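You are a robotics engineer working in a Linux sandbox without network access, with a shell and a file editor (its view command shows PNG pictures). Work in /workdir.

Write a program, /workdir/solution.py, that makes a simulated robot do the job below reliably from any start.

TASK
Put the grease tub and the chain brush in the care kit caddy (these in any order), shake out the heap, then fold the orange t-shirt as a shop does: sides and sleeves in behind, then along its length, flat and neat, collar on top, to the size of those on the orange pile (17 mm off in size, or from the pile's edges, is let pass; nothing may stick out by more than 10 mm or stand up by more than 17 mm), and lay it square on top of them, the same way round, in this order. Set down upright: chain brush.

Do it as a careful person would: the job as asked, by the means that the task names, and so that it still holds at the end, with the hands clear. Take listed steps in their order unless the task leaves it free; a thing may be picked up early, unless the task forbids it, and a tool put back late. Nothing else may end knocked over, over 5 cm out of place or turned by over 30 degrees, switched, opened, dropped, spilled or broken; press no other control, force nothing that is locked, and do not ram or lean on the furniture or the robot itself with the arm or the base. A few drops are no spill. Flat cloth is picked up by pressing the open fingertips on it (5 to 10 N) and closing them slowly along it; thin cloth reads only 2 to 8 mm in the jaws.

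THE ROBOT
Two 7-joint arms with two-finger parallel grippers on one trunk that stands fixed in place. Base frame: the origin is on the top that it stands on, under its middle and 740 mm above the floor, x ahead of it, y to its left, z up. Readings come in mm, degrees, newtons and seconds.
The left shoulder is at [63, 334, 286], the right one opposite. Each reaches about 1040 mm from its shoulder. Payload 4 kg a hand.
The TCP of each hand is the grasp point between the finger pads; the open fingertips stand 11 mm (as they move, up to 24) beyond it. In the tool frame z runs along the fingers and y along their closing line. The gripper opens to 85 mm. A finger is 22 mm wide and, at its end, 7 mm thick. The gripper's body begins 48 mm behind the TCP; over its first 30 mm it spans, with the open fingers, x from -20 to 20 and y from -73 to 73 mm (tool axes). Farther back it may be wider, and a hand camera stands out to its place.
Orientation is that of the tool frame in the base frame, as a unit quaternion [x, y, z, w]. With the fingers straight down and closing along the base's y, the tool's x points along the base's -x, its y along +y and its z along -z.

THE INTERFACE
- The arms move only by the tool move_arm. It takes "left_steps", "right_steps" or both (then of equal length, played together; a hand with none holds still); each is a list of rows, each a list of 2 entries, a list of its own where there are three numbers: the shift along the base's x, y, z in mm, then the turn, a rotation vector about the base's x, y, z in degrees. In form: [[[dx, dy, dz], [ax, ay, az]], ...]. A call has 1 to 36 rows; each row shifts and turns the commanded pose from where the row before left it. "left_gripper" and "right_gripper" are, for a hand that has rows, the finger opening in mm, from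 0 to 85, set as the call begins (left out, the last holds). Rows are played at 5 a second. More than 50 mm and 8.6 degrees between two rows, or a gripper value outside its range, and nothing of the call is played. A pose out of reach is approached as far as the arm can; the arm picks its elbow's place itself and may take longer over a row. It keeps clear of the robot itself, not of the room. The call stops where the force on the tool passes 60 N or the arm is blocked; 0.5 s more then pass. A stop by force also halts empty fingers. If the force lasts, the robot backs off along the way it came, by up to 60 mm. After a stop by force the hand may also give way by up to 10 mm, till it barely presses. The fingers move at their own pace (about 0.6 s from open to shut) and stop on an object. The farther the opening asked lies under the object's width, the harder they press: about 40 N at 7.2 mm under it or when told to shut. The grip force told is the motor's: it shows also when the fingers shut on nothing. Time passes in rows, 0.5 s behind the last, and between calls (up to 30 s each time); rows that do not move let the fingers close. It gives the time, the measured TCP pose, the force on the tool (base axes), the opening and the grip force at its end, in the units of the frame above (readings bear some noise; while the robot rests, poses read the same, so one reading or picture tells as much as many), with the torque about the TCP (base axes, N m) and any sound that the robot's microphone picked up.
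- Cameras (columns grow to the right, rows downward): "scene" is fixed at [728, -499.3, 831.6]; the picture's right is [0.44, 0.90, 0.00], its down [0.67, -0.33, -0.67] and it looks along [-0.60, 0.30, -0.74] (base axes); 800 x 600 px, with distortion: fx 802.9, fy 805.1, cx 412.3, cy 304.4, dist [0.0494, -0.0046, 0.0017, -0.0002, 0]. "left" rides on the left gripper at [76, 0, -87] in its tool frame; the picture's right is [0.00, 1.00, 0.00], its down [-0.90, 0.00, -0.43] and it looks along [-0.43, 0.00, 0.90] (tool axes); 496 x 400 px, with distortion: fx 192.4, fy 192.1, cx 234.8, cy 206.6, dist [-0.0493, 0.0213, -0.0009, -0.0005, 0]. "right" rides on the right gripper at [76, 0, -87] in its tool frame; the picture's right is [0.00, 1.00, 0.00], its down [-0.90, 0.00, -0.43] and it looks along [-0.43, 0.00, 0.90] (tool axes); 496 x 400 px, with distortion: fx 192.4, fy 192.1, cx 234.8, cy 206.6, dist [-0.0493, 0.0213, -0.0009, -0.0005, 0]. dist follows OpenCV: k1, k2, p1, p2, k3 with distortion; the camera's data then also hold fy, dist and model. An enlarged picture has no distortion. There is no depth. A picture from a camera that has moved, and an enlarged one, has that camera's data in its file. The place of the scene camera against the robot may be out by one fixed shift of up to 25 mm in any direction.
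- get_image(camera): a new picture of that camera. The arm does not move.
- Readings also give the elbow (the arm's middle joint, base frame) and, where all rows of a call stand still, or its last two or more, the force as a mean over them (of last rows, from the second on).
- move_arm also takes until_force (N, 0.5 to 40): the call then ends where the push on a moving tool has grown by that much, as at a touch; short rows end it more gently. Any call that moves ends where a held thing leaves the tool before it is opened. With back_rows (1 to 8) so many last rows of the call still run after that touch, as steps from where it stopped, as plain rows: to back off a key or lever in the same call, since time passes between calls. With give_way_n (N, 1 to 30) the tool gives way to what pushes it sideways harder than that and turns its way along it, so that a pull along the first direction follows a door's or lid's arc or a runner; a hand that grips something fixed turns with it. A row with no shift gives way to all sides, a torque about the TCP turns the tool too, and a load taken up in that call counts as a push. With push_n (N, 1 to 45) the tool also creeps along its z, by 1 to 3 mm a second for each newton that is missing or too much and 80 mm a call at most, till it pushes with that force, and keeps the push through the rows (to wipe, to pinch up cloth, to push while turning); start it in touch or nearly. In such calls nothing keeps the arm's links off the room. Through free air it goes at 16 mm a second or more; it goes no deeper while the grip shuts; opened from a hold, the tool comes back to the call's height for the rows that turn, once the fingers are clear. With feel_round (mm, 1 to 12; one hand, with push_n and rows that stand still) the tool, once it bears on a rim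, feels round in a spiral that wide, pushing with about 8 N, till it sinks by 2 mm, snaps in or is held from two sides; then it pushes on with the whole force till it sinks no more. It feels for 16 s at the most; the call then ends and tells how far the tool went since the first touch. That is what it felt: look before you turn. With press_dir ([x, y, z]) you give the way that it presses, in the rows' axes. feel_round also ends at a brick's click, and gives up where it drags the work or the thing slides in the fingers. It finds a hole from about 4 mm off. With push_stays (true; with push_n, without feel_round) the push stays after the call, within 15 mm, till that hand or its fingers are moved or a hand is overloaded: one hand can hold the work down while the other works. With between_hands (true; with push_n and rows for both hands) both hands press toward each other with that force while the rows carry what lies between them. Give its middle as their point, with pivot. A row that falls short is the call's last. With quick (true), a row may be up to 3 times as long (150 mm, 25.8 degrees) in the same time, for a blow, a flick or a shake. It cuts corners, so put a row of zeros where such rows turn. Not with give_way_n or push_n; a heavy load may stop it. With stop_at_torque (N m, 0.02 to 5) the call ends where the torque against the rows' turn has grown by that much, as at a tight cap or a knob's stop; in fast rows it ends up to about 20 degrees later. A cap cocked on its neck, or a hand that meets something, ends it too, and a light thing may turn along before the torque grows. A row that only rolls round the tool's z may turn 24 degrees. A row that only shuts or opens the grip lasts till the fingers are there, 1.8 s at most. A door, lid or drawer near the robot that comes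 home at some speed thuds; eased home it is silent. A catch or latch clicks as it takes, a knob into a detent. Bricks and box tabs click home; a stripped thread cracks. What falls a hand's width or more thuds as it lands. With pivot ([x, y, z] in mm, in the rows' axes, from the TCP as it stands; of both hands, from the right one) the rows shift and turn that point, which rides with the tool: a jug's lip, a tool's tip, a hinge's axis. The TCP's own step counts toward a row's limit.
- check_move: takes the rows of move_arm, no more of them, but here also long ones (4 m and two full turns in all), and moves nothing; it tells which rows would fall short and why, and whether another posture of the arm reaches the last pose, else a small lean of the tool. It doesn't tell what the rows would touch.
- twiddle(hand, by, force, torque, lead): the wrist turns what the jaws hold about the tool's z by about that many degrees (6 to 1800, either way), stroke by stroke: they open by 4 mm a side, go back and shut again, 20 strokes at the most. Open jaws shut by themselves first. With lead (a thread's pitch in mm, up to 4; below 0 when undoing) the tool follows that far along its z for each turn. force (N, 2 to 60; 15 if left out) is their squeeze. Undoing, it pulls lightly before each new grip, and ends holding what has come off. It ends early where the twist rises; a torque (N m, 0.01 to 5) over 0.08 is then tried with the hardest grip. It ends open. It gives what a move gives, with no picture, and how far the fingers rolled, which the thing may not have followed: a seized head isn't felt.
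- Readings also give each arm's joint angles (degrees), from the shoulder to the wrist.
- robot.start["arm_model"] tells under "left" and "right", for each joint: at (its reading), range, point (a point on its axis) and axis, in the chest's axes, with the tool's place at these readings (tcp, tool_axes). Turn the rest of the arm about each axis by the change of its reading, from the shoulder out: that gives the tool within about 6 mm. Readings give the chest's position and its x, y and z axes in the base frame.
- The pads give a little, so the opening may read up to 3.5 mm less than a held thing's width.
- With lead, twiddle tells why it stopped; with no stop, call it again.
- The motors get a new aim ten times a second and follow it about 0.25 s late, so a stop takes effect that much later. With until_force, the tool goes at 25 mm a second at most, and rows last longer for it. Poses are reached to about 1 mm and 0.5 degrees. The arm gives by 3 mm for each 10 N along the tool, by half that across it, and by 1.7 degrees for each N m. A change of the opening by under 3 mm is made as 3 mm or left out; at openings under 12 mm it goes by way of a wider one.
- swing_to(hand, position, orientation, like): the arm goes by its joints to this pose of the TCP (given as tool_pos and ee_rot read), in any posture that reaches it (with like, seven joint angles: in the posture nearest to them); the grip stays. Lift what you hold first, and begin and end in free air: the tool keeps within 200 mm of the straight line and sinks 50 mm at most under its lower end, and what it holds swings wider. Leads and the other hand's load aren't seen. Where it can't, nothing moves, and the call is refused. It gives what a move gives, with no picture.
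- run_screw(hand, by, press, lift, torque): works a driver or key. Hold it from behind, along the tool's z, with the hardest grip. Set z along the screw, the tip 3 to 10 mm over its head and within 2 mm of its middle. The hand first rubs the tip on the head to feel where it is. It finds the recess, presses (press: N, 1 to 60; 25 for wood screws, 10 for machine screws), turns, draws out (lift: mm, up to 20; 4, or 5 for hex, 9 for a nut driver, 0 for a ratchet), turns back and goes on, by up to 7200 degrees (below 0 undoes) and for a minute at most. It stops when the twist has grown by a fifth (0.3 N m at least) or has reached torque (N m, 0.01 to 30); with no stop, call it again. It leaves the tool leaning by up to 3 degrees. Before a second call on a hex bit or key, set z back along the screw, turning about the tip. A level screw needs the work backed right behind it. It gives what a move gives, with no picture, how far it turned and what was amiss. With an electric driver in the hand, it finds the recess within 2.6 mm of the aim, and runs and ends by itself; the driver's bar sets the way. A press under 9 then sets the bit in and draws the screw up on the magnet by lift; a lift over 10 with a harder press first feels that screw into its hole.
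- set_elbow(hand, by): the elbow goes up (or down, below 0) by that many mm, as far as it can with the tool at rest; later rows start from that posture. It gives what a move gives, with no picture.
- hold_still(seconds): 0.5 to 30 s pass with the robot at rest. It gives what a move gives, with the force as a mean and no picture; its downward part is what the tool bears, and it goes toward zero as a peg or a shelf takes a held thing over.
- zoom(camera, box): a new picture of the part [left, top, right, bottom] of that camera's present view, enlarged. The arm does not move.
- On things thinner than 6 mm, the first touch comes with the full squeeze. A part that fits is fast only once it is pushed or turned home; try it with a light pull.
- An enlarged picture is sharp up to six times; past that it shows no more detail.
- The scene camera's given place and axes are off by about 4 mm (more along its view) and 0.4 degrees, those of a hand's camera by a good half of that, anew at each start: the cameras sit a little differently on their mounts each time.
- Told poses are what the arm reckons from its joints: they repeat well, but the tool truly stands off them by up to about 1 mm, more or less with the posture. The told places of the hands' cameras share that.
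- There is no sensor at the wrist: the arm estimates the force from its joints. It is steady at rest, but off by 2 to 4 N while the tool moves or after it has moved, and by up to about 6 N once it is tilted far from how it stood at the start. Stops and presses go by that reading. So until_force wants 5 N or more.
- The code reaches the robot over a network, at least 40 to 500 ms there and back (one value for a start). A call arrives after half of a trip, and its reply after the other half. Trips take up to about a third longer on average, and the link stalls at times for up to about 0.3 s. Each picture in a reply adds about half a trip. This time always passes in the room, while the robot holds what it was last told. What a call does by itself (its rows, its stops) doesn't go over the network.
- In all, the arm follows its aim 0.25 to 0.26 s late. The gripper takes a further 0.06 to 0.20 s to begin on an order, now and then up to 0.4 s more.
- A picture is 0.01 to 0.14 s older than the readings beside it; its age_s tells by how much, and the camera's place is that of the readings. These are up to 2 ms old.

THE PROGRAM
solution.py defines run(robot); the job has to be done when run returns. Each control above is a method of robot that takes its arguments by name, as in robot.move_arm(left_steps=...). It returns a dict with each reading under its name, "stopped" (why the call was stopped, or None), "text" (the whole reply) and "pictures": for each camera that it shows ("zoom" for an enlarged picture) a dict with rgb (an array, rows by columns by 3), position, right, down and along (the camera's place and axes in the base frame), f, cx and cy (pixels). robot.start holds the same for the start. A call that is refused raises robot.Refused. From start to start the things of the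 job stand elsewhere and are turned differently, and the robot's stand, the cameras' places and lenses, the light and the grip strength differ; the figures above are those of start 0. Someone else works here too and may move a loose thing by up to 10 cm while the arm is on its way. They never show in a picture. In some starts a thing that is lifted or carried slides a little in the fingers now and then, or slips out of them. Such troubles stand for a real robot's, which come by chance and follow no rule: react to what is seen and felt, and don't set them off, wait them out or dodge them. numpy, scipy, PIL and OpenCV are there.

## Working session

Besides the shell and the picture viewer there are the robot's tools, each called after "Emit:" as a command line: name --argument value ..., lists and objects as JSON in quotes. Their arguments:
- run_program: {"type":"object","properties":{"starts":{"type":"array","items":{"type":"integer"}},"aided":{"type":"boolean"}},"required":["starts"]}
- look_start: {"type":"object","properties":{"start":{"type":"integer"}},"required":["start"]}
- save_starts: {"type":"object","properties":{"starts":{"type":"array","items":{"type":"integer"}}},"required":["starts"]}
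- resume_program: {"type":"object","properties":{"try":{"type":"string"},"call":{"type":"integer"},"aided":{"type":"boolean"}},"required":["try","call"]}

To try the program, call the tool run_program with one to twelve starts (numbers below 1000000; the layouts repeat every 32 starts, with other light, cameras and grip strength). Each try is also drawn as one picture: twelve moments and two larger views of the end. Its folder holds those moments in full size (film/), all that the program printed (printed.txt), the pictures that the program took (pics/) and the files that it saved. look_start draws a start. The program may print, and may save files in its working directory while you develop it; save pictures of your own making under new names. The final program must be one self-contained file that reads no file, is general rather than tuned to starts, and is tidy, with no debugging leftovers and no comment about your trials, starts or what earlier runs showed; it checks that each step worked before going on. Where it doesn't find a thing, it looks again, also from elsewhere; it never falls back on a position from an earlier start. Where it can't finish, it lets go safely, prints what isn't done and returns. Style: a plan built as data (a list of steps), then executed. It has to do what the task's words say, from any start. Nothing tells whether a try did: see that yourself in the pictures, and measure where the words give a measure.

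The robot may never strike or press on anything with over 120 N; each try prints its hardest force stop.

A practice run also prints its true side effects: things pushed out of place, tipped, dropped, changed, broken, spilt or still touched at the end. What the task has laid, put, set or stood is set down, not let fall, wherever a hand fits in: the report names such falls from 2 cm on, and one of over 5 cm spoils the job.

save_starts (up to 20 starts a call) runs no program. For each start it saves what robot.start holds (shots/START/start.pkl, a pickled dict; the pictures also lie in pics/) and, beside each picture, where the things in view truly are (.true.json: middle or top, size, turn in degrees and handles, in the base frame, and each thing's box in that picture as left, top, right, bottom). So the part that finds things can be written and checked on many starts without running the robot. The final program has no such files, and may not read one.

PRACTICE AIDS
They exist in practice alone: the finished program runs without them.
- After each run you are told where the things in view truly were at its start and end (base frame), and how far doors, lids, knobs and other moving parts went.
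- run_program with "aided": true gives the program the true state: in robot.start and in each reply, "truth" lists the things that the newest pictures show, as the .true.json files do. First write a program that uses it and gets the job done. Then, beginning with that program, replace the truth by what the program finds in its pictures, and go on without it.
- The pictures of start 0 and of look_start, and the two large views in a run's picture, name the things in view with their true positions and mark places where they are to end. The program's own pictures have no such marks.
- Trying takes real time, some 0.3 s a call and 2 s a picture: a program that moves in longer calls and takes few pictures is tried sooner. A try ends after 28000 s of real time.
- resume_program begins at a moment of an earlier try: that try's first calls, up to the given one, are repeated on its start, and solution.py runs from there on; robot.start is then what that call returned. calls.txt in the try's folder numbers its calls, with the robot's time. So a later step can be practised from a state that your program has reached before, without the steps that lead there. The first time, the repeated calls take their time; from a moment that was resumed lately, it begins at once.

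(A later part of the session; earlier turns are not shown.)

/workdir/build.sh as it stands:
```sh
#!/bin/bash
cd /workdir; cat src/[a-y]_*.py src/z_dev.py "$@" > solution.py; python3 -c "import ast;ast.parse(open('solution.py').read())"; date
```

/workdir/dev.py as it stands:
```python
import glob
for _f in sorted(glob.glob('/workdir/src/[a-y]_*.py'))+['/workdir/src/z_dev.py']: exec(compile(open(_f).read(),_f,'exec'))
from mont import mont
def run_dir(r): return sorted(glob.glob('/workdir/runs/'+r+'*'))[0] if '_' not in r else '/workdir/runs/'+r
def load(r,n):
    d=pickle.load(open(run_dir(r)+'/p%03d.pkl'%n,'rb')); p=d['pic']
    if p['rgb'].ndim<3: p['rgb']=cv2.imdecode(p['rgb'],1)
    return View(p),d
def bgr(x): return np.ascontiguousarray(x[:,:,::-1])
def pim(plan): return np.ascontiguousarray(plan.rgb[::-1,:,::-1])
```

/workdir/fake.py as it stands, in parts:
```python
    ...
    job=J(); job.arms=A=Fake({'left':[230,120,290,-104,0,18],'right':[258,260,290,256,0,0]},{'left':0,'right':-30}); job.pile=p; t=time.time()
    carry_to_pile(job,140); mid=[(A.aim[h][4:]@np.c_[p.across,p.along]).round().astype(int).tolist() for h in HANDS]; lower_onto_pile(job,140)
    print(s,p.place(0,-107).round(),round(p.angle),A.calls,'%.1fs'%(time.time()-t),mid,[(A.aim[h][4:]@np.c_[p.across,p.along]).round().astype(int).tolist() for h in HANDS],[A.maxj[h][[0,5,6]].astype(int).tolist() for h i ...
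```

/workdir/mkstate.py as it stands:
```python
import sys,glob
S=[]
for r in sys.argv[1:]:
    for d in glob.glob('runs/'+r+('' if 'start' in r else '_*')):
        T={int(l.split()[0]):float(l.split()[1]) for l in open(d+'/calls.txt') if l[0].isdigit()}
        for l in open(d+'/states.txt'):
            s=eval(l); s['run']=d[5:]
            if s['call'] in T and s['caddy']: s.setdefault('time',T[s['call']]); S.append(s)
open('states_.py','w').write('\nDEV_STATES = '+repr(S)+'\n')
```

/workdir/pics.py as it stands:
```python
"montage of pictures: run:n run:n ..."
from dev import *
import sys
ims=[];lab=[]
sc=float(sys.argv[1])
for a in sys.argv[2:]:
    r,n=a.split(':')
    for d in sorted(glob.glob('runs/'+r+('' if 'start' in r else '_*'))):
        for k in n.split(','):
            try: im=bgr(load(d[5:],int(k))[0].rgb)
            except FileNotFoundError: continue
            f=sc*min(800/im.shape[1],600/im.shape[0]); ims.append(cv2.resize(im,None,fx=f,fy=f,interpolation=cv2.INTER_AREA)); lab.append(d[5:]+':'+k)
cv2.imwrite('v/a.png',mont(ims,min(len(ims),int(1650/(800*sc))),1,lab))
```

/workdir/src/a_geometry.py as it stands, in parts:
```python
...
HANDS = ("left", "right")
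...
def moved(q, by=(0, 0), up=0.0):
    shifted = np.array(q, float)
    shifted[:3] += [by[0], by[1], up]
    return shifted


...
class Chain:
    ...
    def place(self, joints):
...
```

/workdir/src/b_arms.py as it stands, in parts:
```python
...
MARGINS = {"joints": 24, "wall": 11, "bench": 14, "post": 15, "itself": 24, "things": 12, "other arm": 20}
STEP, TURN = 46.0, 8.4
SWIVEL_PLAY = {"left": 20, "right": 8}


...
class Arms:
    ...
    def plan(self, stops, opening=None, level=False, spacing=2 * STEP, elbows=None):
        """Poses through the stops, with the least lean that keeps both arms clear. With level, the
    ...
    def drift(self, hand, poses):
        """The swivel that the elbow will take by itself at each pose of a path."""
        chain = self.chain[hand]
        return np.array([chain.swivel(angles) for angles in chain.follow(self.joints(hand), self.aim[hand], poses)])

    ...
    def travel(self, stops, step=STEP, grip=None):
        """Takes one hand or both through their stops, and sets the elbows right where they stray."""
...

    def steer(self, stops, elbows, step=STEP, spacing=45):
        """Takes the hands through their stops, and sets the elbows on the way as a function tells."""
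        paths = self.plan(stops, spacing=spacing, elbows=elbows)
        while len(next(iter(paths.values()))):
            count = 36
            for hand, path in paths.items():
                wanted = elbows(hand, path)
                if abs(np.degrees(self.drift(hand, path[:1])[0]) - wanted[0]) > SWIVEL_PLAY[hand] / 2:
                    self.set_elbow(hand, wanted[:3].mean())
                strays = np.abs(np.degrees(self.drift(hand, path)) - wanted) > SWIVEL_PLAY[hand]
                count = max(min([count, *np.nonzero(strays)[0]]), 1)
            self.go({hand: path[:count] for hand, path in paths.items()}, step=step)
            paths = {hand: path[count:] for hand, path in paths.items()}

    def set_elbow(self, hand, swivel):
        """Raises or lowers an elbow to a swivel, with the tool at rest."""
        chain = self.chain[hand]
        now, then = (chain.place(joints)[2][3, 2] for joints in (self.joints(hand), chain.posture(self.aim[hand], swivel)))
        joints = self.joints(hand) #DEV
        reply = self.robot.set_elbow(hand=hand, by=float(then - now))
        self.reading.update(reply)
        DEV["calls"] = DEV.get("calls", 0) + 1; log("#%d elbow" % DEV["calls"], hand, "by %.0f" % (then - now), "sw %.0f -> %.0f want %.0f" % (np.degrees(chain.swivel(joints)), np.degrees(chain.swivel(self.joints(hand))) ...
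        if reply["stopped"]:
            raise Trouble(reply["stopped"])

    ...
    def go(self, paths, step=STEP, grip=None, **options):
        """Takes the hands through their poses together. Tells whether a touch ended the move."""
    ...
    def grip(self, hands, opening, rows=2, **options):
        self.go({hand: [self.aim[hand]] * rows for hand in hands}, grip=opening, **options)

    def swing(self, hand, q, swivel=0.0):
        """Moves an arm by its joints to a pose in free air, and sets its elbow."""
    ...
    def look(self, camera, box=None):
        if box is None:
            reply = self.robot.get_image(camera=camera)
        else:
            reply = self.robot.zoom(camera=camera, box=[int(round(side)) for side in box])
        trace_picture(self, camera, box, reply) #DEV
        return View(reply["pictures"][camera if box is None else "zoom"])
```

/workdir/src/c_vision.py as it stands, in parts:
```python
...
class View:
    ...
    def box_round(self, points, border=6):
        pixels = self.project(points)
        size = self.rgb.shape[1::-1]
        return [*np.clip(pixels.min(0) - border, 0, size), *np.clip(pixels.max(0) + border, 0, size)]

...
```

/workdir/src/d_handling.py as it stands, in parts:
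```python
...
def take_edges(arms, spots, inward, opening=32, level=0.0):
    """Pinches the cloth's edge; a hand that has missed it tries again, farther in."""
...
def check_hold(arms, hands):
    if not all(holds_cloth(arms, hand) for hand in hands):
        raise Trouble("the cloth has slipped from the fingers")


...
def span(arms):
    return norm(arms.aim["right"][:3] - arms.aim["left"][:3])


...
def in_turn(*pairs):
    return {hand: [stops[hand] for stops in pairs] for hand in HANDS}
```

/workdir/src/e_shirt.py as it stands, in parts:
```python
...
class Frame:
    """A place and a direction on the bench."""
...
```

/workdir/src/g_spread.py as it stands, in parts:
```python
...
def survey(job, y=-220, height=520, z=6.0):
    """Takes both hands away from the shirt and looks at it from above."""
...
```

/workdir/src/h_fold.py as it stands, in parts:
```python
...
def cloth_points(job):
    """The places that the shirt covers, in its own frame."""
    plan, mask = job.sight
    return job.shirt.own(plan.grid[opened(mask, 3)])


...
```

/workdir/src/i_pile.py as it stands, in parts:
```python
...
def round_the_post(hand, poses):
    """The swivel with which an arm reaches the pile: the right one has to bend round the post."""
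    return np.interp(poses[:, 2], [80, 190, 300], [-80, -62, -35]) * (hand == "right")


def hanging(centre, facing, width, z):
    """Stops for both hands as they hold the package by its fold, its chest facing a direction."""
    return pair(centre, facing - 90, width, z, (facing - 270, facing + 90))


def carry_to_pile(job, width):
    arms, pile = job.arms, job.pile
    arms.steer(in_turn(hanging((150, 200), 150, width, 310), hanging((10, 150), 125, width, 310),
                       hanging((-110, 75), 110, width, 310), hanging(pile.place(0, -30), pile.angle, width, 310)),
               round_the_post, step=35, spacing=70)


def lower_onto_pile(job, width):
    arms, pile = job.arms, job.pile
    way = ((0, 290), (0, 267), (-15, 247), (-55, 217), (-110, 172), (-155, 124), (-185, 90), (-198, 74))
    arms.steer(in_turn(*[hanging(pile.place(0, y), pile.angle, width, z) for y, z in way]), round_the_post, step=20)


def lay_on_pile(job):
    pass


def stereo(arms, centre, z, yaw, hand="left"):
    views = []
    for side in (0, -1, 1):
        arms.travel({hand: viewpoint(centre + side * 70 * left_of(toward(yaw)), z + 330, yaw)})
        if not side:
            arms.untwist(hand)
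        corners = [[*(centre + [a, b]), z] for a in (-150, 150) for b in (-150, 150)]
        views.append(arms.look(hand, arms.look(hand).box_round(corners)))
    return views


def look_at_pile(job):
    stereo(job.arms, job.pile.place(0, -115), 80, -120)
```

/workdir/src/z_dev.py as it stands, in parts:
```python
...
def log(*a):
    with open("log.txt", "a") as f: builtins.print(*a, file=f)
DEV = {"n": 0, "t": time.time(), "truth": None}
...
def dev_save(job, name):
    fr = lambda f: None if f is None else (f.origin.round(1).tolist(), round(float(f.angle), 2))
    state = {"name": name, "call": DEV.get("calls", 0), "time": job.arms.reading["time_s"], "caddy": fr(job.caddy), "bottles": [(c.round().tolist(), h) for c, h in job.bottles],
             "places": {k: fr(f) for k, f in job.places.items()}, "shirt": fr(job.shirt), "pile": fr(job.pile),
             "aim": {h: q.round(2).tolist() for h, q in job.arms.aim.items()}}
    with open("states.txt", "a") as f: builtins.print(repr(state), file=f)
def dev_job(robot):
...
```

View /workdir/v/a.png

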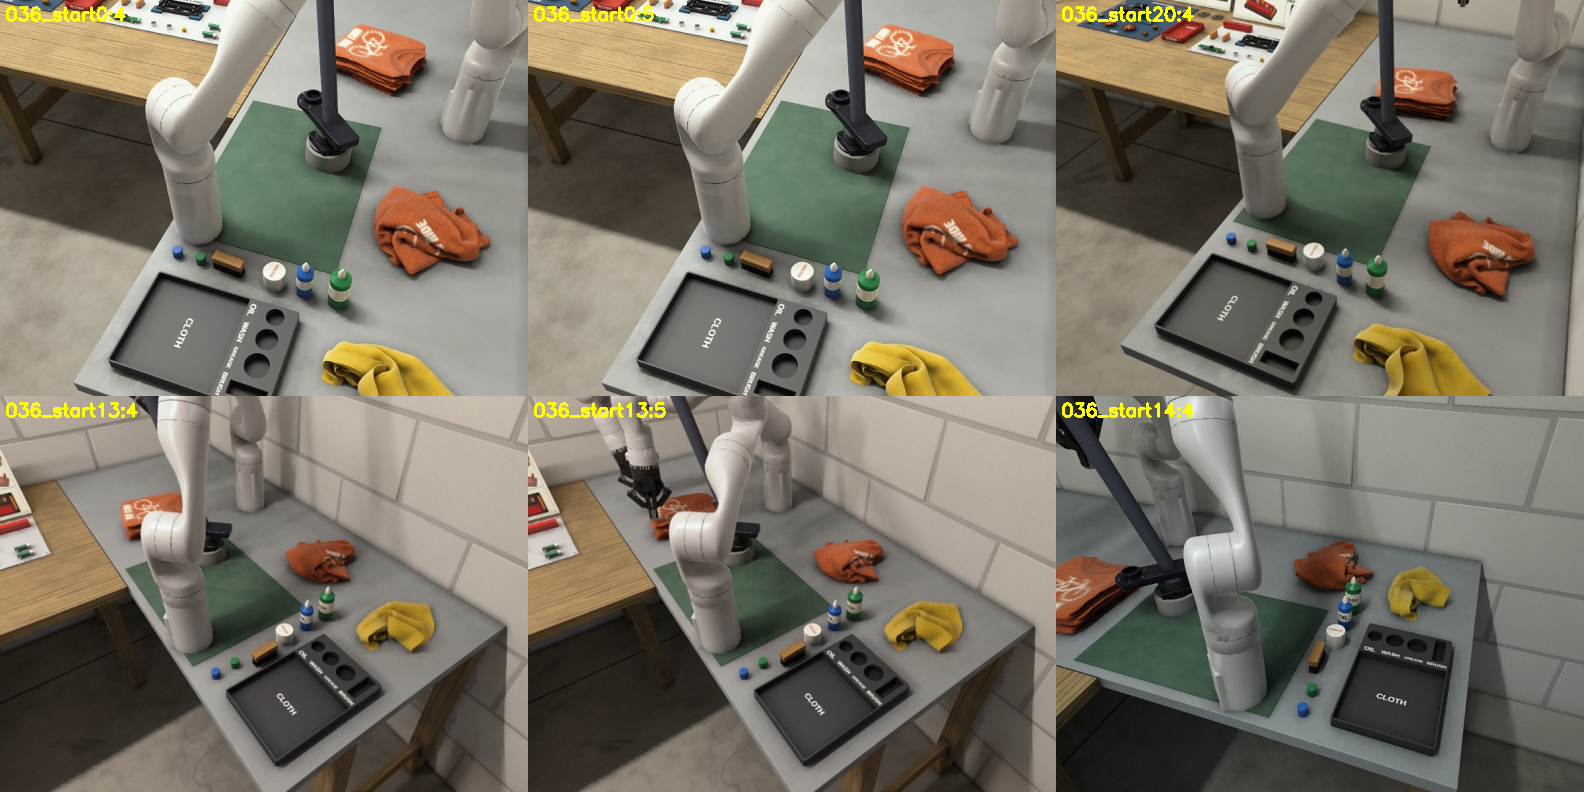

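```bash
cd /workdir && cat ex11.py | head -40; python3 - <<'EOF'
s=open('src/b_arms.py').read()
a=s.index('    def steer'); b=s.index('    def set_elbow')
s=s[:a]+'''    def steer(self, stops, elbows, step=STEP, spacing=45):
        """Takes the hands through their stops, and keeps each elbow's swivel under what a function tells."""
        paths = self.plan(stops, spacing=spacing, elbows=elbows)
        while len(next(iter(paths.values()))):
            count = 36
            for hand, path in paths.items():
                most = elbows(hand, path)
                if np.any(np.degrees(self.drift(hand, path[:2])) > most[:2]):
                    self.set_elbow(hand, most[:2].min() - 13)
                count = max(min([count, *np.nonzero(np.degrees(self.drift(hand, path)) > most)[0]]), 2)
            self.go({hand: path[:count] for hand, path in paths.items()}, step=step)
            paths = {hand: path[count:] for hand, path in paths.items()}

'''+s[b:]
s=s.replace('SWIVEL_PLAY = {"left": 20, "right": 8}\n','')
s=s.replace('by=float(then - now))','by=float(then - now + 10 * np.sign(then - now)))')
open('src/b_arms.py','w').write(s)
s=open('src/i_pile.py').read()
s=s.replace('''    """The swivel with which an arm reaches the pile: the right one has to bend round the post."""
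    return np.interp(poses[:, 2], [80, 190, 300], [-80, -62, -35]) * (hand == "right")''','''    """The most that an elbow may swivel on the way to the pile: the right arm has to bend round the post."""
    return np.interp(poses[:, 2], [80, 190, 300], [-62, -45, -20] if hand == "right" else [17, 17, 17])''')
s=s.replace('''def lay_on_pile(job):
    pass
''','''def take_package(job):
    """Pinches the fold at both corners and lifts the package. The hands cross, since it will be turned over."""
    arms, shirt = job.arms, job.shirt
    own = cloth_points(job)
    sides = np.percentile(own[own[:, 1] < np.percentile(own[:, 1], 15), 0], [0.5, 99.5])
    grips = {hand: (x, own[abs(own[:, 0] - x) < 10, 1].min() + 5) for hand, x in zip(HANDS, sides + [19, -19])}
    log("grips", np.round(list(grips.values())).tolist(), sides.round(), np.percentile(own[:, 1], 99.9).round()) #DEV
    yaws = {"left": shirt.angle - 90, "right": shirt.angle + 270}
    spots = {hand: (*shirt.place(x, y), yaws[hand]) for hand, (x, y) in grips.items()}
    arms.travel({"left": [[60, 150, 290, -90], [*spots["left"][:2], 100, yaws["left"]]],
                 "right": [[420, 200, 260, 150], [380, 260, 200, yaws["right"]]]}, grip=36)
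    arms.swing("right", arms.aim["right"], -25)
    arms.travel({hand: [u, v, 100, yaw] for hand, (u, v, yaw) in spots.items()})
    take_edges(arms, spots, {hand: shirt.along for hand in HANDS}, 36, 4)
    arms.travel({hand: [moved(arms.aim[hand][:4], y * shirt.along, z) for y, z in ((20, 65), (80, 165), (110, 245), (70, 295))]
                 for hand in HANDS}, step=30)
    check_hold(arms, HANDS)


def lay_on_pile(job):
    arms = job.arms
    take_package(job)
    width = span(arms)
    carry_to_pile(job, width)
    lower_onto_pile(job, width)
    check_hold(arms, HANDS)
    dev_save(job, "release") #DEV
    release(job)


def release(job):
    arms, pile = job.arms, job.pile
    arms.grip(HANDS, 36)
    arms.go({hand: [moved(arms.aim[hand], up=8), moved(arms.aim[hand], -25 * pile.along, 14), moved(arms.aim[hand], -35 * pile.along, 30), moved(arms.aim[hand], -30 * pile.along, 70)] for hand in HANDS}, step=12)
    arms.steer({"right": [[*pile.place(-80, -60), 200, pile.angle + 90], [-40, 130, 250, 180], [200, 150, 250, 150]]}, round_the_post)
''')
open('src/i_pile.py','w').write(s)
EOF
cat > ex15.py <<'EOF'


def run(robot):
    job = dev_job(robot); arms, shirt = job.arms, job.shirt
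    survey(job, -120, 400, 12)
    lay_on_pile(job)
    dev_save(job, "look")
    look_at_pile(job)
    arms.look("scene", arms.look("scene").box_round([[*job.pile.place(a, b), z] for a in (-130, 130) for b in (-250, 30) for z in (0, 110)]))
EOF
./build.sh states_.py ex15.py; sed -i 's/^    def set_elbow(self,h,s): .*/    def set_elbow(self,h,s): self.swing(h,self.aim[h],max(s,10) if h=="left" else s)/' fake.py; python3 fake.py 0 20 3 6 21 25 8 | cut -c1-260
```

```text
def shots(arms, side=True):
    q = arms.aim["left"]
    arms.look("scene", arms.look("scene").box_round([[q[0] + a, q[1] + b, z] for a in (-110, 110) for b in (-110, 110) for z in (max(q[2] - 260, 0), q[2])]))
    arms.look("left")


def run(robot):
    job = dev_job(robot); arms, shirt, pile = job.arms, job.shirt, job.pile
    plan = close_look(arms, "left", (-50, -50), (520, 400), 15)
    job.sight = plan, cloth_mask(plan)
    own = cloth_points(job)
    middle = own[:, 0].mean()
    edge = np.percentile(own[abs(own[:, 0] - middle) < 15, 1], 99.7)
    log(middle, edge)
    spot, yaw = shirt.place(middle, edge - 27), shirt.angle - 90
    arms.travel({"left": [*spot, 120, yaw], "right": [520, -120, 200, -20]})
    take_edges(arms, {"left": (*spot, yaw)}, {"left": -shirt.along}, 68, 1)
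    shots(arms)
    arms.travel({"left": [[*shirt.place(middle, edge - y), z, yaw] for y, z in ((45, 70), (105, 160))]}, step=30)
    shots(arms)
    arms.travel({"left": [[*shirt.place(middle, edge - y), z, yaw] for y, z in ((170, 230), (200, 310))]}, step=30)
    shots(arms)
    go_round(arms, -20, -90, -95)
    yaw = pile.angle - 270
    arms.travel({"left": [*pile.place(0, -215), 320, yaw]}, step=25)
    arms.grip(["left"], 0, rows=4)
    shots(arms)
    way = [(-215, 280), (-205, 255), (-160, 222), (-105, 175), (-60, 128), (-32, 92), (-22, 72)]
    arms.travel({"left": [[*pile.place(0, y), z, yaw] for y, z in way[:3]]}, step=18)
    shots(arms)
    arms.travel({"left": [[*pile.place(0, y), z, yaw] for y, z in way[3:]]}, step=18)
    shots(arms)
    arms.grip(["left"], 60)
    arms.travel({"left": moved(arms.aim["left"][:4], up=80)})
    look_at_pile(job)
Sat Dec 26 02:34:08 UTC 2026
25 [-260.  -23.] 123 6 0.6s [[2, -30], [-2, 3]] [[-12, -13], [10, -9]] [[111, 86, 70], [94, 97, 137]] {'l.wall':(-108,[-377,28,290,-147,10,-36],-50)}
21 [-302.  -33.] 109 6 0.6s [[-6, -29], [0, 0]] [[-16, -18], [1, -4]] [[111, 86, 70], [98, 101, 137]] {'l.wall':(-49,[-403,45,267,-161,15,-26],-39)}
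8 [-198.   11.] 127 6 0.5s [[11, -28], [2, 4]] [[-2, -4], [-4, -30]] [[113, 86, 81], [80, 95, 137]] {'l.wall':(-109,[-300,31,310,-143,8,-29],-49),'l.otherarm':(9,[-205,-97,85,-143,13,2],-28),'r.otherarm':(9,[-92,-14,85,217,11,-15],-67)}
20 [-317.   -7.] 101 6 0.6s [[-2, -30], [0, 0]] [[-13, -20], [3, -3]] [[113, 86, 70], [98, 102, 137]] {'l.wall':(-88,[-404,70,247,-169,8,-29],-43)}
3 [-342.   11.] 89 8 0.6s [[-17, -17], [2, 3]] [[-12, -21], [0, 0]] [[124, 86, 70], [98, 99, 137]] {'l.wall':(-66,[-411,119,290,-181,6,-23],-36)}
0 [-374.   32.] 75 12 0.6s [[-16, -9], [3, 3]] [[-17, -17], [0, 0]] [[183, 88, 70], [101, 102, 137]] {'l.wall':(-8,[-90,90,310,-150,24,0],-17)}
6 [-265.   53.] 91 7 0.5s [[-12, -21], [-4, 7]] [[-12, -21], [0, 0]] [[126, 86, 72], [92, 101, 137]] {'l.wall':(-127,[-337,129,310,-179,12,-21],-54)}
```

Emit:
resume_program --try "030_start9" --call 104 --aided true

```text
start 9: the program crashed; ended at 276 s after 20 calls; force stops 0; side effects: none; picture: runs/037_start9/film.png
truly, at the start (base frame, mm): grease tub middle [285.0, -294.0, 19.0], turned -27.0 degrees; care kit caddy top [304.0, -471.0, 4.0], turned -45.0 degrees; chain brush middle [216.0, -347.0, 18.0], turned -57.0 degrees; orange t-shirt middle [384.0, -10.0, 22.0], its own corners (two of the hem, then the upper outer ends) [[329.0, -1.0, 3.0], [391.0, -8.0, 2.0], [376.0, -80.0, 1.0], [412.0, 110.0, 2.0]], the middle of its top edge [442.0, -7.0, 2.0], 22% lying open; care kit caddy middle [334.0, -441.0, 11.0], turned -45.0 degrees; wash bottle middle [364.0, -206.0, 49.0], turned -45.0 degrees; yellow polishing cloth middle [517.0, -226.0, 16.0], its own corners [[541.0, -240.0, 1.0], [475.0, -301.0, 1.0], [583.0, -285.0, 48.0], [618.0, -148.0, 1.0]],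 27% lying open; oil bottle middle [320.0, -250.0, 44.0], turned -45.0 degrees
truly, at the end (base frame, mm): grease tub middle [354.0, -462.0, 23.0], turned -27.0 degrees; care kit caddy top [304.0, -471.0, 4.0], turned -45.0 degrees; chain brush middle [270.0, -468.0, 22.0], turned -56.0 degrees; orange t-shirt middle [-216.0, 232.0, 77.0], its own corners (two of the hem, then the upper outer ends) [[-214.0, 334.0, 63.0], [-126.0, 175.0, 63.0], [-162.0, 238.0, 66.0], [-176.0, 295.0, 77.0]], the middle of its top edge [-115.0, 289.0, 50.0], 33% lying open; folded orange t-shirt middle [-222.0, 226.0, 52.0], turned -61.0 degrees; folded orange t-shirt middle [-210.0, 226.0, 31.0], turned -60.0 degrees; folded orange t-shirt middle [-220.0, 229.0, 10.0], turned -63.0 degrees; reflector middle [-679.0, 35.0, 15.0], turned 45.0 degrees
Traceback (most recent call last):
  File "solution.py", line 1423, in run
    lay_on_pile(job)
    ~~~~~~~~~~~^^^^^
  File "solution.py", line 1264, in lay_on_pile
    release(job)
    ~~~~~~~^^^^^
  File "solution.py", line 1271, in release
    arms.steer({"right": [[*pile.place(-80, -60), 200, pile.angle + 90], [-40, 130, 250, 180], [200, 150, 250, 150]]}, round_the_post)
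    ~~~~~~~~~~^^^^^^^^^^^^^^^^^^^^^^^^^^^^^^^^^^^^^^^^^^^^^^^^^^^^^^^^^^^^^^^^^^^^^^^^^^^^^^^^^^^^^^^^^^^^^^^^^^^^^^^^^^^^^^^^^^^^^^^^
  File "solution.py", line 368, in steer
    self.go({hand: path[:count] for hand, path in paths.items()}, step=step)
    ~~~~~~~^^^^^^^^^^^^^^^^^^^^^^^^^^^^^^^^^^^^^^^^^^^^^^^^^^^^^^^^^^^^^^^^^
  File "solution.py", line 428, in go
    raise Trouble(reply["stopped"] or "a pose was out of reach")
<run_path>.Trouble: a pose was out of reach
```

```bash
cd /workdir; cut -c1-170 runs/037*/log.txt | grep -v "pic\|elbow"; python3 hm.py pile 62 037_start9:4,6,8; cp v/a.png v/b.png; python3 pics.py 0.65 037:10; python3 -c "
import cv2,numpy as np
a=cv2.imread('v/b.png');b=cv2.imread('v/a.png');h=a.shape[0];b=cv2.resize(b,None,fx=h/b.shape[0],fy=h/b.shape[0]);cv2.imwrite('v/a.png',np.hstack([a,b]))"
```

```text
resumed 030_start9 lay the shirt on the pile 104 229.3
#105 l 12 r  7 t232.6 [252, 204, 289, -90, 0, 0] e0.5 F [-1, -1, -1] gap 29.7  sw-1 q 57 19 5 81 -2 79 83 
#105 r 12 r  7 t232.6 [450, -40, 260, 20, 0, 0] e0.6 F [-1, -1, 2] gap 30.4  sw4 q -23 -9 -16 118 -2 69 -16 
grips [[-72.0, -211.0], [78.0, -219.0]] [-91.  97.] -3.0
#108 l 36 r  6 t241.0 [144, 137, 100, -103, -1, 0] e1.6 F [2, -1, 0] gap 35.6  sw1 q 66 22 -1 117 1 40 79 
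#108 r 36 r  6 t241.0 [381, 259, 199, 256, 18, 0] e1.6 F [0, -1, 0] gap 36.3  sw-32 q 10 35 -54 92 46 76 134 
#109 swing right [ 11.  35. -54.  93.  47.  77. 134.] [ 16.  32. -45.  93.  41.  73. 139.] 242.3 [-0.1  0.1  0.3 -0.2 -0.2  0. ]  gap 36.3
#110 l  6 r  3 t244.2 [146, 136, 100, -104, 9, 15] e0.4 F [1, 0, -1] gap 35.6  sw-5 q 94 24 14 118 17 41 54 
#110 r  6 r  3 t244.2 [173, 284, 100, 256, 0, 0] e0.7 F [0, -1, 2] gap 36.3  sw-32 q 29 44 -46 92 35 59 124 
#111 l  5 r  8 t245.9 [146, 136, 8, -104, 5, 17] e1.0 F [-2, 1, 4] gap 36.0  sw-7 q 91 39 12 117 17 31 52 
#111 r  5 r  8 t245.9 [174, 284, 7, 257, 0, 0] e3.1 F [0, -2, 9] gap 37.0  sw-31 q 33 52 -40 96 43 48 118 
#112 l  2 r 14 t247.3 [147, 136, 9, -104, 5, 17] e2.0 F [2, -1, 4] gap 4.0  sw-7 q 91 39 12 117 17 31 52 
#112 r  2 r 14 t247.3 [174, 285, 8, 257, 0, 0] e4.8 F [1, -1, 11] gap 4.0  sw-31 q 33 51 -40 96 43 48 118 
#113 l 16 r 43 t251.3 [214, 119, 302, -104, 5, 17] e0.8 F [0, -2, -2] gap 3.6  sw-4 q 86 20 10 80 13 84 70 
#113 r 16 r 43 t251.3 [243, 267, 298, 257, 0, 0] e1.1 F [1, -1, 0] gap 3.6  sw-31 q 16 30 -56 77 25 85 141 
#114 l 22 r 47 t256.7 [-371, 97, 310, -195, 17, -4] e0.9 F [2, -1, -1] gap 3.6  sw6 q 142 5 -57 101 15 89 37 
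#114 r 22 r 47 t256.7 [-226, 57, 310, 165, 0, 0] e1.2 F [-1, -1, 0] gap 3.3  sw-25 q 94 39 -33 50 20 95 0 
#116 l 10 r 47 t261.1 [-377, 73, 216, -195, 13, -13] e1.2 F [1, 0, 0] gap 3.6  sw11 q 142 10 -61 118 27 67 22 
#116 r 10 r 47 t261.1 [-231, 33, 217, 165, 0, 0] e1.5 F [-1, -1, 1] gap 3.3  sw-41 q 86 46 -55 66 36 84 -15 
#119 l  4 r 39 t265.2 [-391, 20, 172, -195, 13, -13] e0.8 F [-1, 1, 0] gap 3.6  sw20 q 148 21 -54 117 38 63 17 
#119 r  4 r 39 t265.2 [-246, -20, 172, 165, 0, 0] e1.4 F [0, 0, 1] gap 3.3  sw-65 q 85 59 -78 72 57 89 -34 
#121 l 10 r 54 t269.2 [-414, -65, 74, -195, 13, -13] e0.7 F [2, 1, 1] gap 3.6  sw18 q 160 35 -31 112 47 50 17 
#121 r 10 r 54 t269.2 [-269, -105, 75, 165, 0, 0] e1.6 F [-1, 1, 4] gap 3.3  sw-62 q 94 65 -72 79 62 78 -47 
#122 l  2 r 14 t270.6 [-414, -65, 74, -195, 13, -13] e0.8 F [-1, 1, 1] gap 36.3  sw18 q 160 35 -31 112 47 50 17 
#122 r  2 r 14 t270.6 [-269, -105, 74, 165, 0, 0] e1.3 F [0, -1, 2] gap 36.0  sw-63 q 94 66 -73 79 63 79 -47 
#123 l 10 r 13 t273.2 [-423, -93, 143, -195, 13, -12] e0.9 F [0, 0, -1] gap 36.3  sw19 q 156 31 -35 103 40 61 28 
#123 r 10 r 13 t273.2 [-278, -133, 144, 165, 0, 0] e0.8 F [1, -2, 0] gap 36.0  sw-69 q 97 64 -81 73 62 89 -49 TIGHT {'post': (0, 6)}
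   > right hand out of reach, approached as far as the arm can: row 6 (row 6: the arm would meet the other arm; short by 36.0 mm and 4.0 degrees)
#124 r 15 r  3 t275.9 [-185, 51, 212, 168, -4, 6] e398.9 F [0, 0, 2] gap 36.0  sw-69 q 71 57 -89 82 64 91 -31 TIGHT {'post': (1, 0)}Traceback (most recent call last):
  File "/workdir/hm.py", line 6, in <module>
    r,ns=a.split(':'); vs=[load(r,int(n))[0] for n in ns.split(',')]; z0=float(sys.argv[2])
                           ~~~~^^^^^^^^^^
  File "/workdir/dev.py", line 6, in load
    d=pickle.load(open(run_dir(r)+'/p%03d.pkl'%n,'rb')); p=d['pic']
                  ~~~~^^^^^^^^^^^^^^^^^^^^^^^^^^^^^^^^
FileNotFoundError: [Errno 2] No such file or directory: '/workdir/runs/037_start9/p004.pkl'
Traceback (most recent call last):
  File "/workdir/pics.py", line 13, in <module>
    cv2.imwrite('v/a.png',mont(ims,min(len(ims),int(1650/(800*sc))),1,lab))
                          ~~~~^^^^^^^^^^^^^^^^^^^^^^^^^^^^^^^^^^^^^^^^^^^^
  File "/workdir/mont.py", line 9, in mont
    H=max(i.shape[0] for i in out); W=max(i.shape[1] for i in out)
ValueError: max() iterable argument is empty
```

View /workdir/v/a.png

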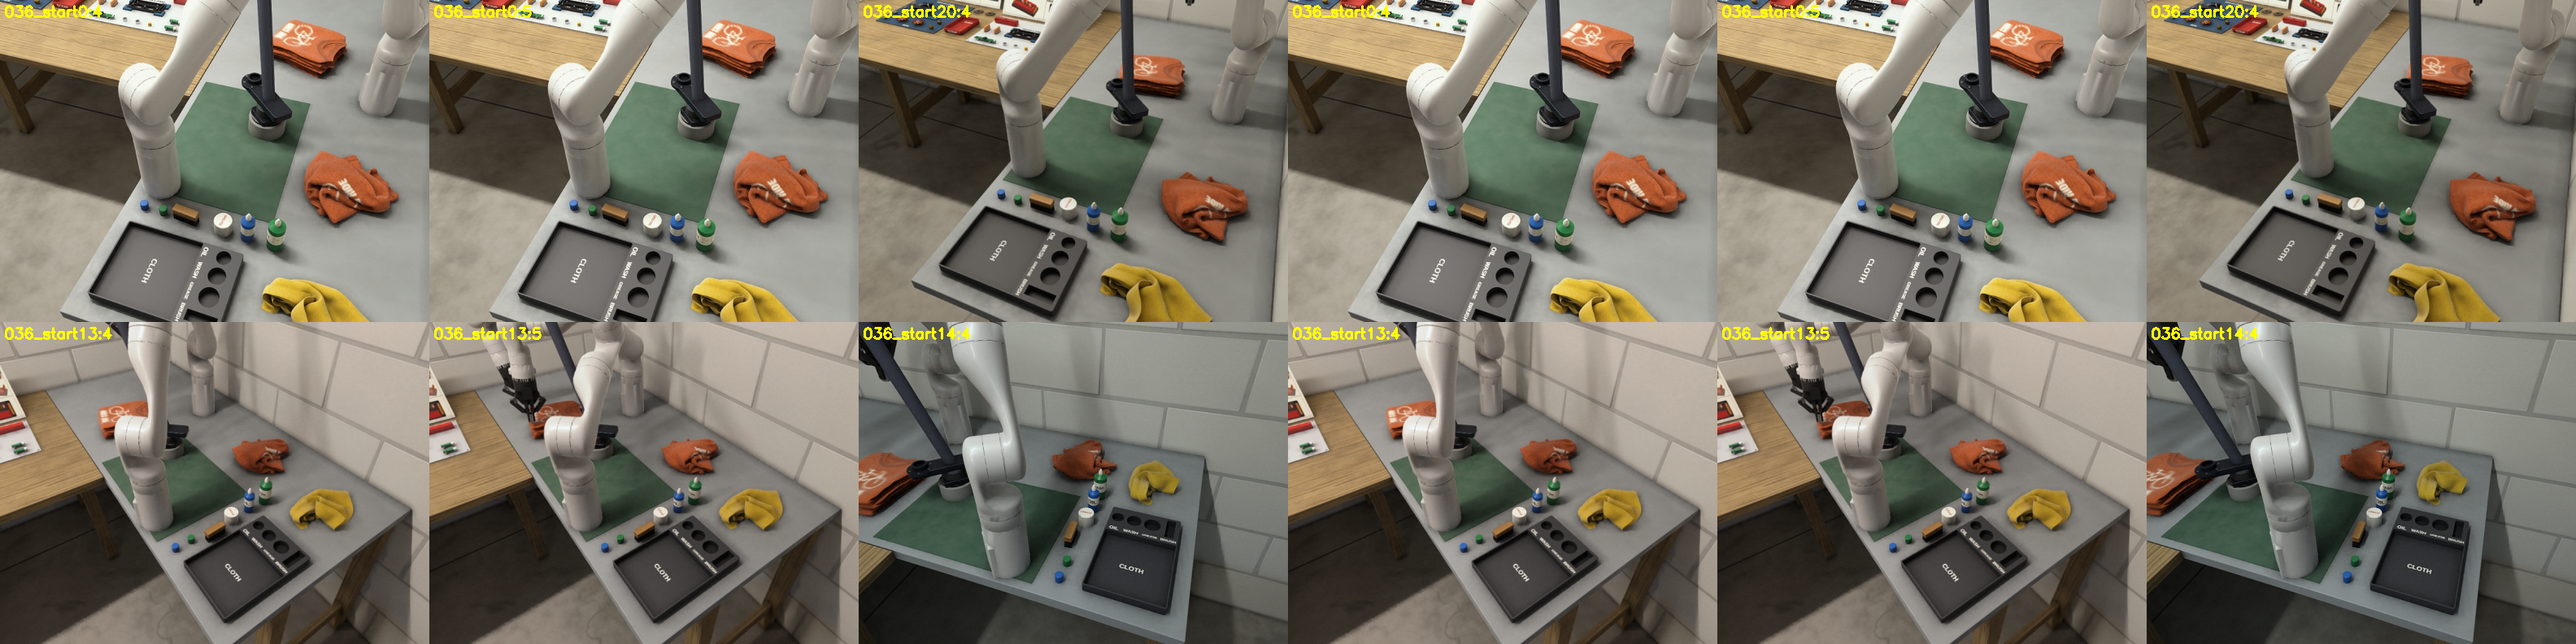

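```bash
cd /workdir && python3 -c "
import cv2
a=cv2.imread('runs/037_start9/film.png');print(a.shape);h=a.shape[0];cv2.imwrite('v/a.png',a[int(h*0.55):])"; ls runs/037_start9/film
```

```text
(1000, 1280, 3)
00_225s.png
01_225s.png
02_241s.png
03_241s.png
04_241s.png
05_257s.png
06_257s.png
07_271s.png
08_271s.png
09_271s.png
10_276s.png
11_276s.png
```

View /workdir/v/a.png

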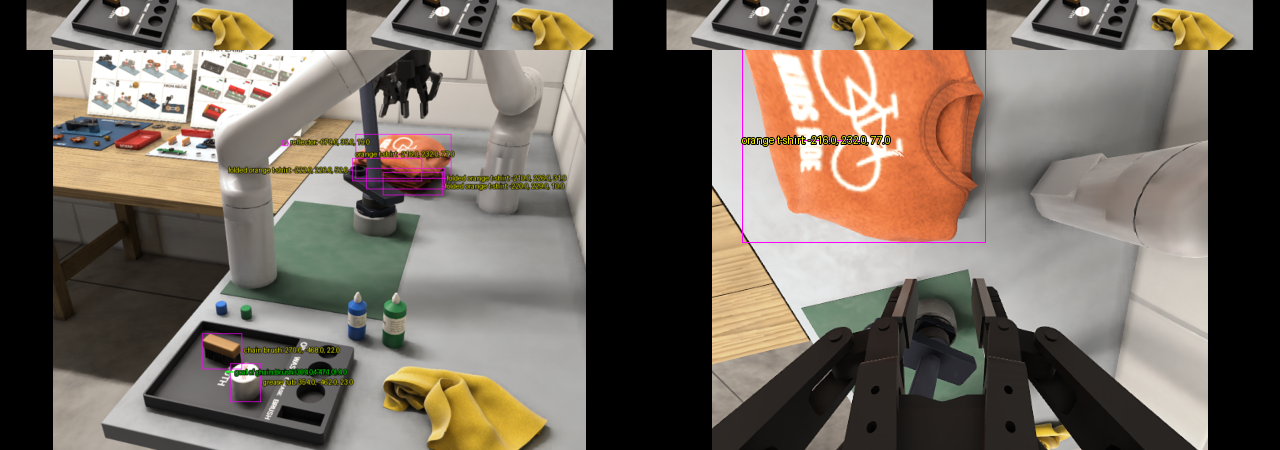

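```bash
cd /workdir && python3 - <<'EOF'
s=open('src/b_arms.py').read()
a=s.index('    def steer'); b=s.index('    def set_elbow')
s=s[:a]+'''    def steer(self, stops, elbows, step=STEP, spacing=45):
        """Takes the hands through their stops, and keeps each elbow's swivel just under what a function tells."""
        paths = self.plan(stops, spacing=spacing, elbows=elbows)
        while len(next(iter(paths.values()))):
            count = 36
            for hand, path in paths.items():
                wanted = elbows(hand, path) - SWIVEL_PLAY
                if np.any(np.abs(np.degrees(self.drift(hand, path[:2])) - wanted[:2]) > SWIVEL_PLAY):
                    self.set_elbow(hand, wanted[:2].mean())
                strays = np.abs(np.degrees(self.drift(hand, path)) - wanted) > SWIVEL_PLAY
                count = max(min([count, *np.nonzero(strays)[0]]), 2)
            self.go({hand: path[:count] for hand, path in paths.items()}, step=step)
            paths = {hand: path[count:] for hand, path in paths.items()}

'''+s[b:]
s=s.replace('STEP, TURN = 46.0, 8.4\n','STEP, TURN, SWIVEL_PLAY = 46.0, 8.4, 12.0\n')
open('src/b_arms.py','w').write(s)
s=open('src/i_pile.py').read()
a=s.index('def release'); b=s.index('def stereo')
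s=s[:a]+'''def release(job):
    arms, pile = job.arms, job.pile
    width = span(arms)
    arms.grip(HANDS, 36)
    arms.go({hand: [moved(arms.aim[hand], up=8), moved(arms.aim[hand], -22 * pile.along, 14), moved(arms.aim[hand], -22 * pile.along, 50)] for hand in HANDS}, step=12)
    withdraw(job, width)


def withdraw(job, width):
    arms, pile = job.arms, job.pile
    arms.steer(in_turn(*[hanging(pile.place(0, y), pile.angle, width, z) for y, z in ((-160, 150), (-60, 290))]), round_the_post, spacing=70)
    arms.steer({"right": [[-50, 110, 300, 190], [200, 150, 300, 150]]}, round_the_post, spacing=70)


'''+s[b:]
open('src/i_pile.py','w').write(s)
EOF
cat > piles2.py <<'EOF'
"true pile frames seen in runs"
from dev import *
import re
out={}
for d in sorted(glob.glob('runs/0[2-9]*_start*')):
    s=int(d.split('start')[1])%32
    try: m=re.findall(r'^pile \[ *(-?\d+)\. +(-?\d+)\.\] ([\d.]+)',open(d+'/log.txt').read(),re.M)
    except FileNotFoundError: continue
    if m: out[s]=tuple(map(float,m[0]))
print(out)
open('piles_true.py','w').write('from dev import *\nPILES={s:Frame(p[:2],p[2]) for s,p in %r.items()}\n'%out)
EOF
python3 piles2.py; sed -i '1s/piles.py/piles_true.py/' fake.py; sed -i 's/lower_onto_pile(job,140)$/lower_onto_pile(job,140); end=[(A.aim[h][4:]@np.c_[p.across,p.along]).round().astype(int).tolist() for h in HANDS]; release(job)/; s/mid,\[(A.aim.*for h in HANDS\],\[A.maxj/mid,end,[A.maxj/; s/140/150/g' fake.py; python3 fake.py | cut -c1-250; python3 mkstate.py 030 037 | tail -1
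cat > ex16.py <<'EOF'


def run(robot):
    job = dev_job(robot); arms, shirt = job.arms, job.shirt
    release(job)
    dev_save(job, "look")
    look_at_pile(job)
    arms.look("scene", arms.look("scene").box_round([[*job.pile.place(a, b), z] for a in (-130, 130) for b in (-250, 30) for z in (0, 110)]))
EOF
./build.sh states_.py ex16.py
cat > look.sh <<'EOF'
#!/bin/bash
# look.sh run first : relief + scene
rm -f v/a.png v/b.png
python3 hm.py pile 62 $1:$2,$(($2+2)),$(($2+4)) && cp v/a.png v/b.png && python3 pics.py 0.65 $1:$(($2+6)) && python3 -c "
import cv2,numpy as np
a=cv2.imread('v/b.png');b=cv2.imread('v/a.png');h=a.shape[0];b=cv2.resize(b,None,fx=h/b.shape[0],fy=h/b.shape[0]);cv2.imwrite('v/a.png',np.hstack([a,b]))"
EOF
chmod +x look.sh
```

```text
{17: (-250.0, 108.0, 113.3), 2: (-208.0, 129.0, 66.5), 4: (-253.0, 23.0, 92.4), 9: (-290.0, 106.0, 74.7), 0: (-348.0, 137.0, 74.6), 13: (-251.0, 54.0, 76.1), 14: (-222.0, 45.0, 89.0), 18: (-190.0, 70.0, 65.5), 20: (-306.0, 100.0, 101.6), 8: (-174.0, 49.0, 65.8)}
4 [-249.  -84.] 92 22 0.8s [[-18, 4], [0, 0]] [[-4, 7], [-4, -18]] [[147, 95, 73], [90, 91, 137]] {'r.post':(-2,[-169,-194,124,182,5,-17],-59)}
14 [-224.  -62.] 89 19 0.7s [[-15, 9], [0, 0]] [[-6, 11], [-9, -15]] [[149, 94, 73], [85, 89, 137]] {'r.post':(1,[-151,-176,124,179,9,-16],-59)}
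8 [-218.  -49.] 66 18 0.7s [[-6, 17], [-2, -13]] [[-8, 11], [-7, -16]] [[149, 96, 84], [84, 90, 137]] {'r.post':(8,[-196,-182,124,156,0,-18],-62)}
13 [-277.  -50.] 76 16 0.7s [[-16, 9], [0, 0]] [[-16, 9], [-6, -11]] [[155, 93, 73], [92, 92, 137]] {'r.post':(8,[-231,-178,124,166,3,-13],-66)}
18 [-234.  -27.] 66 20 0.8s [[-8, 22], [0, 0]] [[-10, 8], [-5, -12]] [[147, 97, 80], [86, 89, 137]] {'r.post':(1,[-213,-161,124,156,0,-13],-59)}
20 [-284.   -5.] 102 22 0.8s [[-2, -30], [0, 0]] [[-13, -12], [1, -4]] [[217, 85, 73], [94, 97, 137]] {'r.post':(0,[-188,-100,124,192,0,-4],-58)}
9 [-318.    3.] 75 16 0.7s [[-18, 0], [0, 0]] [[-16, -9], [0, 0]] [[182, 88, 73], [98, 97, 137]] {'r.post':(-3,[-276,-126,124,165,0,0],-59)}
17 [-208.   10.] 113 19 0.7s [[4, -30], [-4, 0]] [[-7, -3], [-14, -34]] [[196, 85, 73], [85, 103, 137]] {'r.post':(-27,[-94,-64,100,203,26,-26],-71)}
2 [-251.   31.] 66 26 0.8s [[-14, 11], [0, 0]] [[-14, 11], [0, -4]] [[262, 96, 86], [86, 91, 137]] {'r.post':(4,[-227,-103,124,156,-2,-3],-59)}
0 [-376.   34.] 75 21 0.8s [[-12, -21], [3, 3]] [[-16, -9], [0, 0]] [[224, 87, 73], [102, 100, 137]] {'r.post':(3,[-334,-95,124,165,0,0],-63)}
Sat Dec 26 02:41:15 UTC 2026
```

Emit:
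resume_program --try "037_start9" --call 121 --aided true

```text
start 9: the program ran to its end; ended at 293 s after 20 calls; force stops 0; side effects: none; picture: runs/038_start9/film.png
truly, at the start (base frame, mm): grease tub middle [285.0, -294.0, 19.0], turned -27.0 degrees; care kit caddy top [304.0, -471.0, 4.0], turned -45.0 degrees; chain brush middle [216.0, -347.0, 18.0], turned -57.0 degrees; orange t-shirt middle [384.0, -10.0, 22.0], its own corners (two of the hem, then the upper outer ends) [[329.0, -1.0, 3.0], [391.0, -8.0, 2.0], [376.0, -80.0, 1.0], [412.0, 110.0, 2.0]], the middle of its top edge [442.0, -7.0, 2.0], 22% lying open; care kit caddy middle [334.0, -441.0, 11.0], turned -45.0 degrees; wash bottle middle [364.0, -206.0, 49.0], turned -45.0 degrees; yellow polishing cloth middle [517.0, -226.0, 16.0], its own corners [[541.0, -240.0, 1.0], [475.0, -301.0, 1.0], [583.0, -285.0, 48.0], [618.0, -148.0, 1.0]], 27% lying open; oil bottle middle [320.0, -250.0, 44.0], turned -45.0 degrees
truly, at the end (base frame, mm): grease tub middle [354.0, -462.0, 23.0], turned -27.0 degrees; care kit caddy top [304.0, -471.0, 4.0], turned -45.0 degrees; chain brush middle [270.0, -468.0, 22.0], turned -56.0 degrees; orange t-shirt middle [-216.0, 232.0, 77.0], its own corners (two of the hem, then the upper outer ends) [[-214.0, 334.0, 64.0], [-126.0, 175.0, 63.0], [-162.0, 238.0, 66.0], [-176.0, 295.0, 78.0]], the middle of its top edge [-115.0, 289.0, 50.0], 33% lying open; folded orange t-shirt middle [-222.0, 226.0, 52.0], turned -61.0 degrees; folded orange t-shirt middle [-210.0, 226.0, 31.0], turned -60.0 degrees; folded orange t-shirt middle [-220.0, 229.0, 10.0], turned -63.0 degrees; wash bottle middle [364.0, -206.0, 49.0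], turned -45.0 degrees; oil bottle middle [320.0, -250.0, 44.0], turned -45.0 degrees
```

```bash
cd /workdir; cut -c1-170 runs/038*/log.txt | grep  "TIGHT\|>  \|resumed"; ./look.sh 038_start9 2
```

```text
resumed 037_start9 release 121 269.2
#123 r  6 r 11 t272.6 [-275, -126, 126, 165, 0, 0] e0.4 F [-1, -1, 0] gap 36.0  sw-67 q 96 64 -78 75 62 86 -48 TIGHT {'post': (5, 6)}
#125 r  4 r  2 t275.0 [-251, -36, 197, 165, -2, -4] e0.4 F [0, -2, 0] gap 36.0  sw-70 q 84 60 -84 70 58 91 -36 TIGHT {'post': (5, 0)}
038_start9:2,4,6 1.4s pct 5,25,50,75,95,99.5 [ 8. 16. 23. 30. 36. 38.]
```

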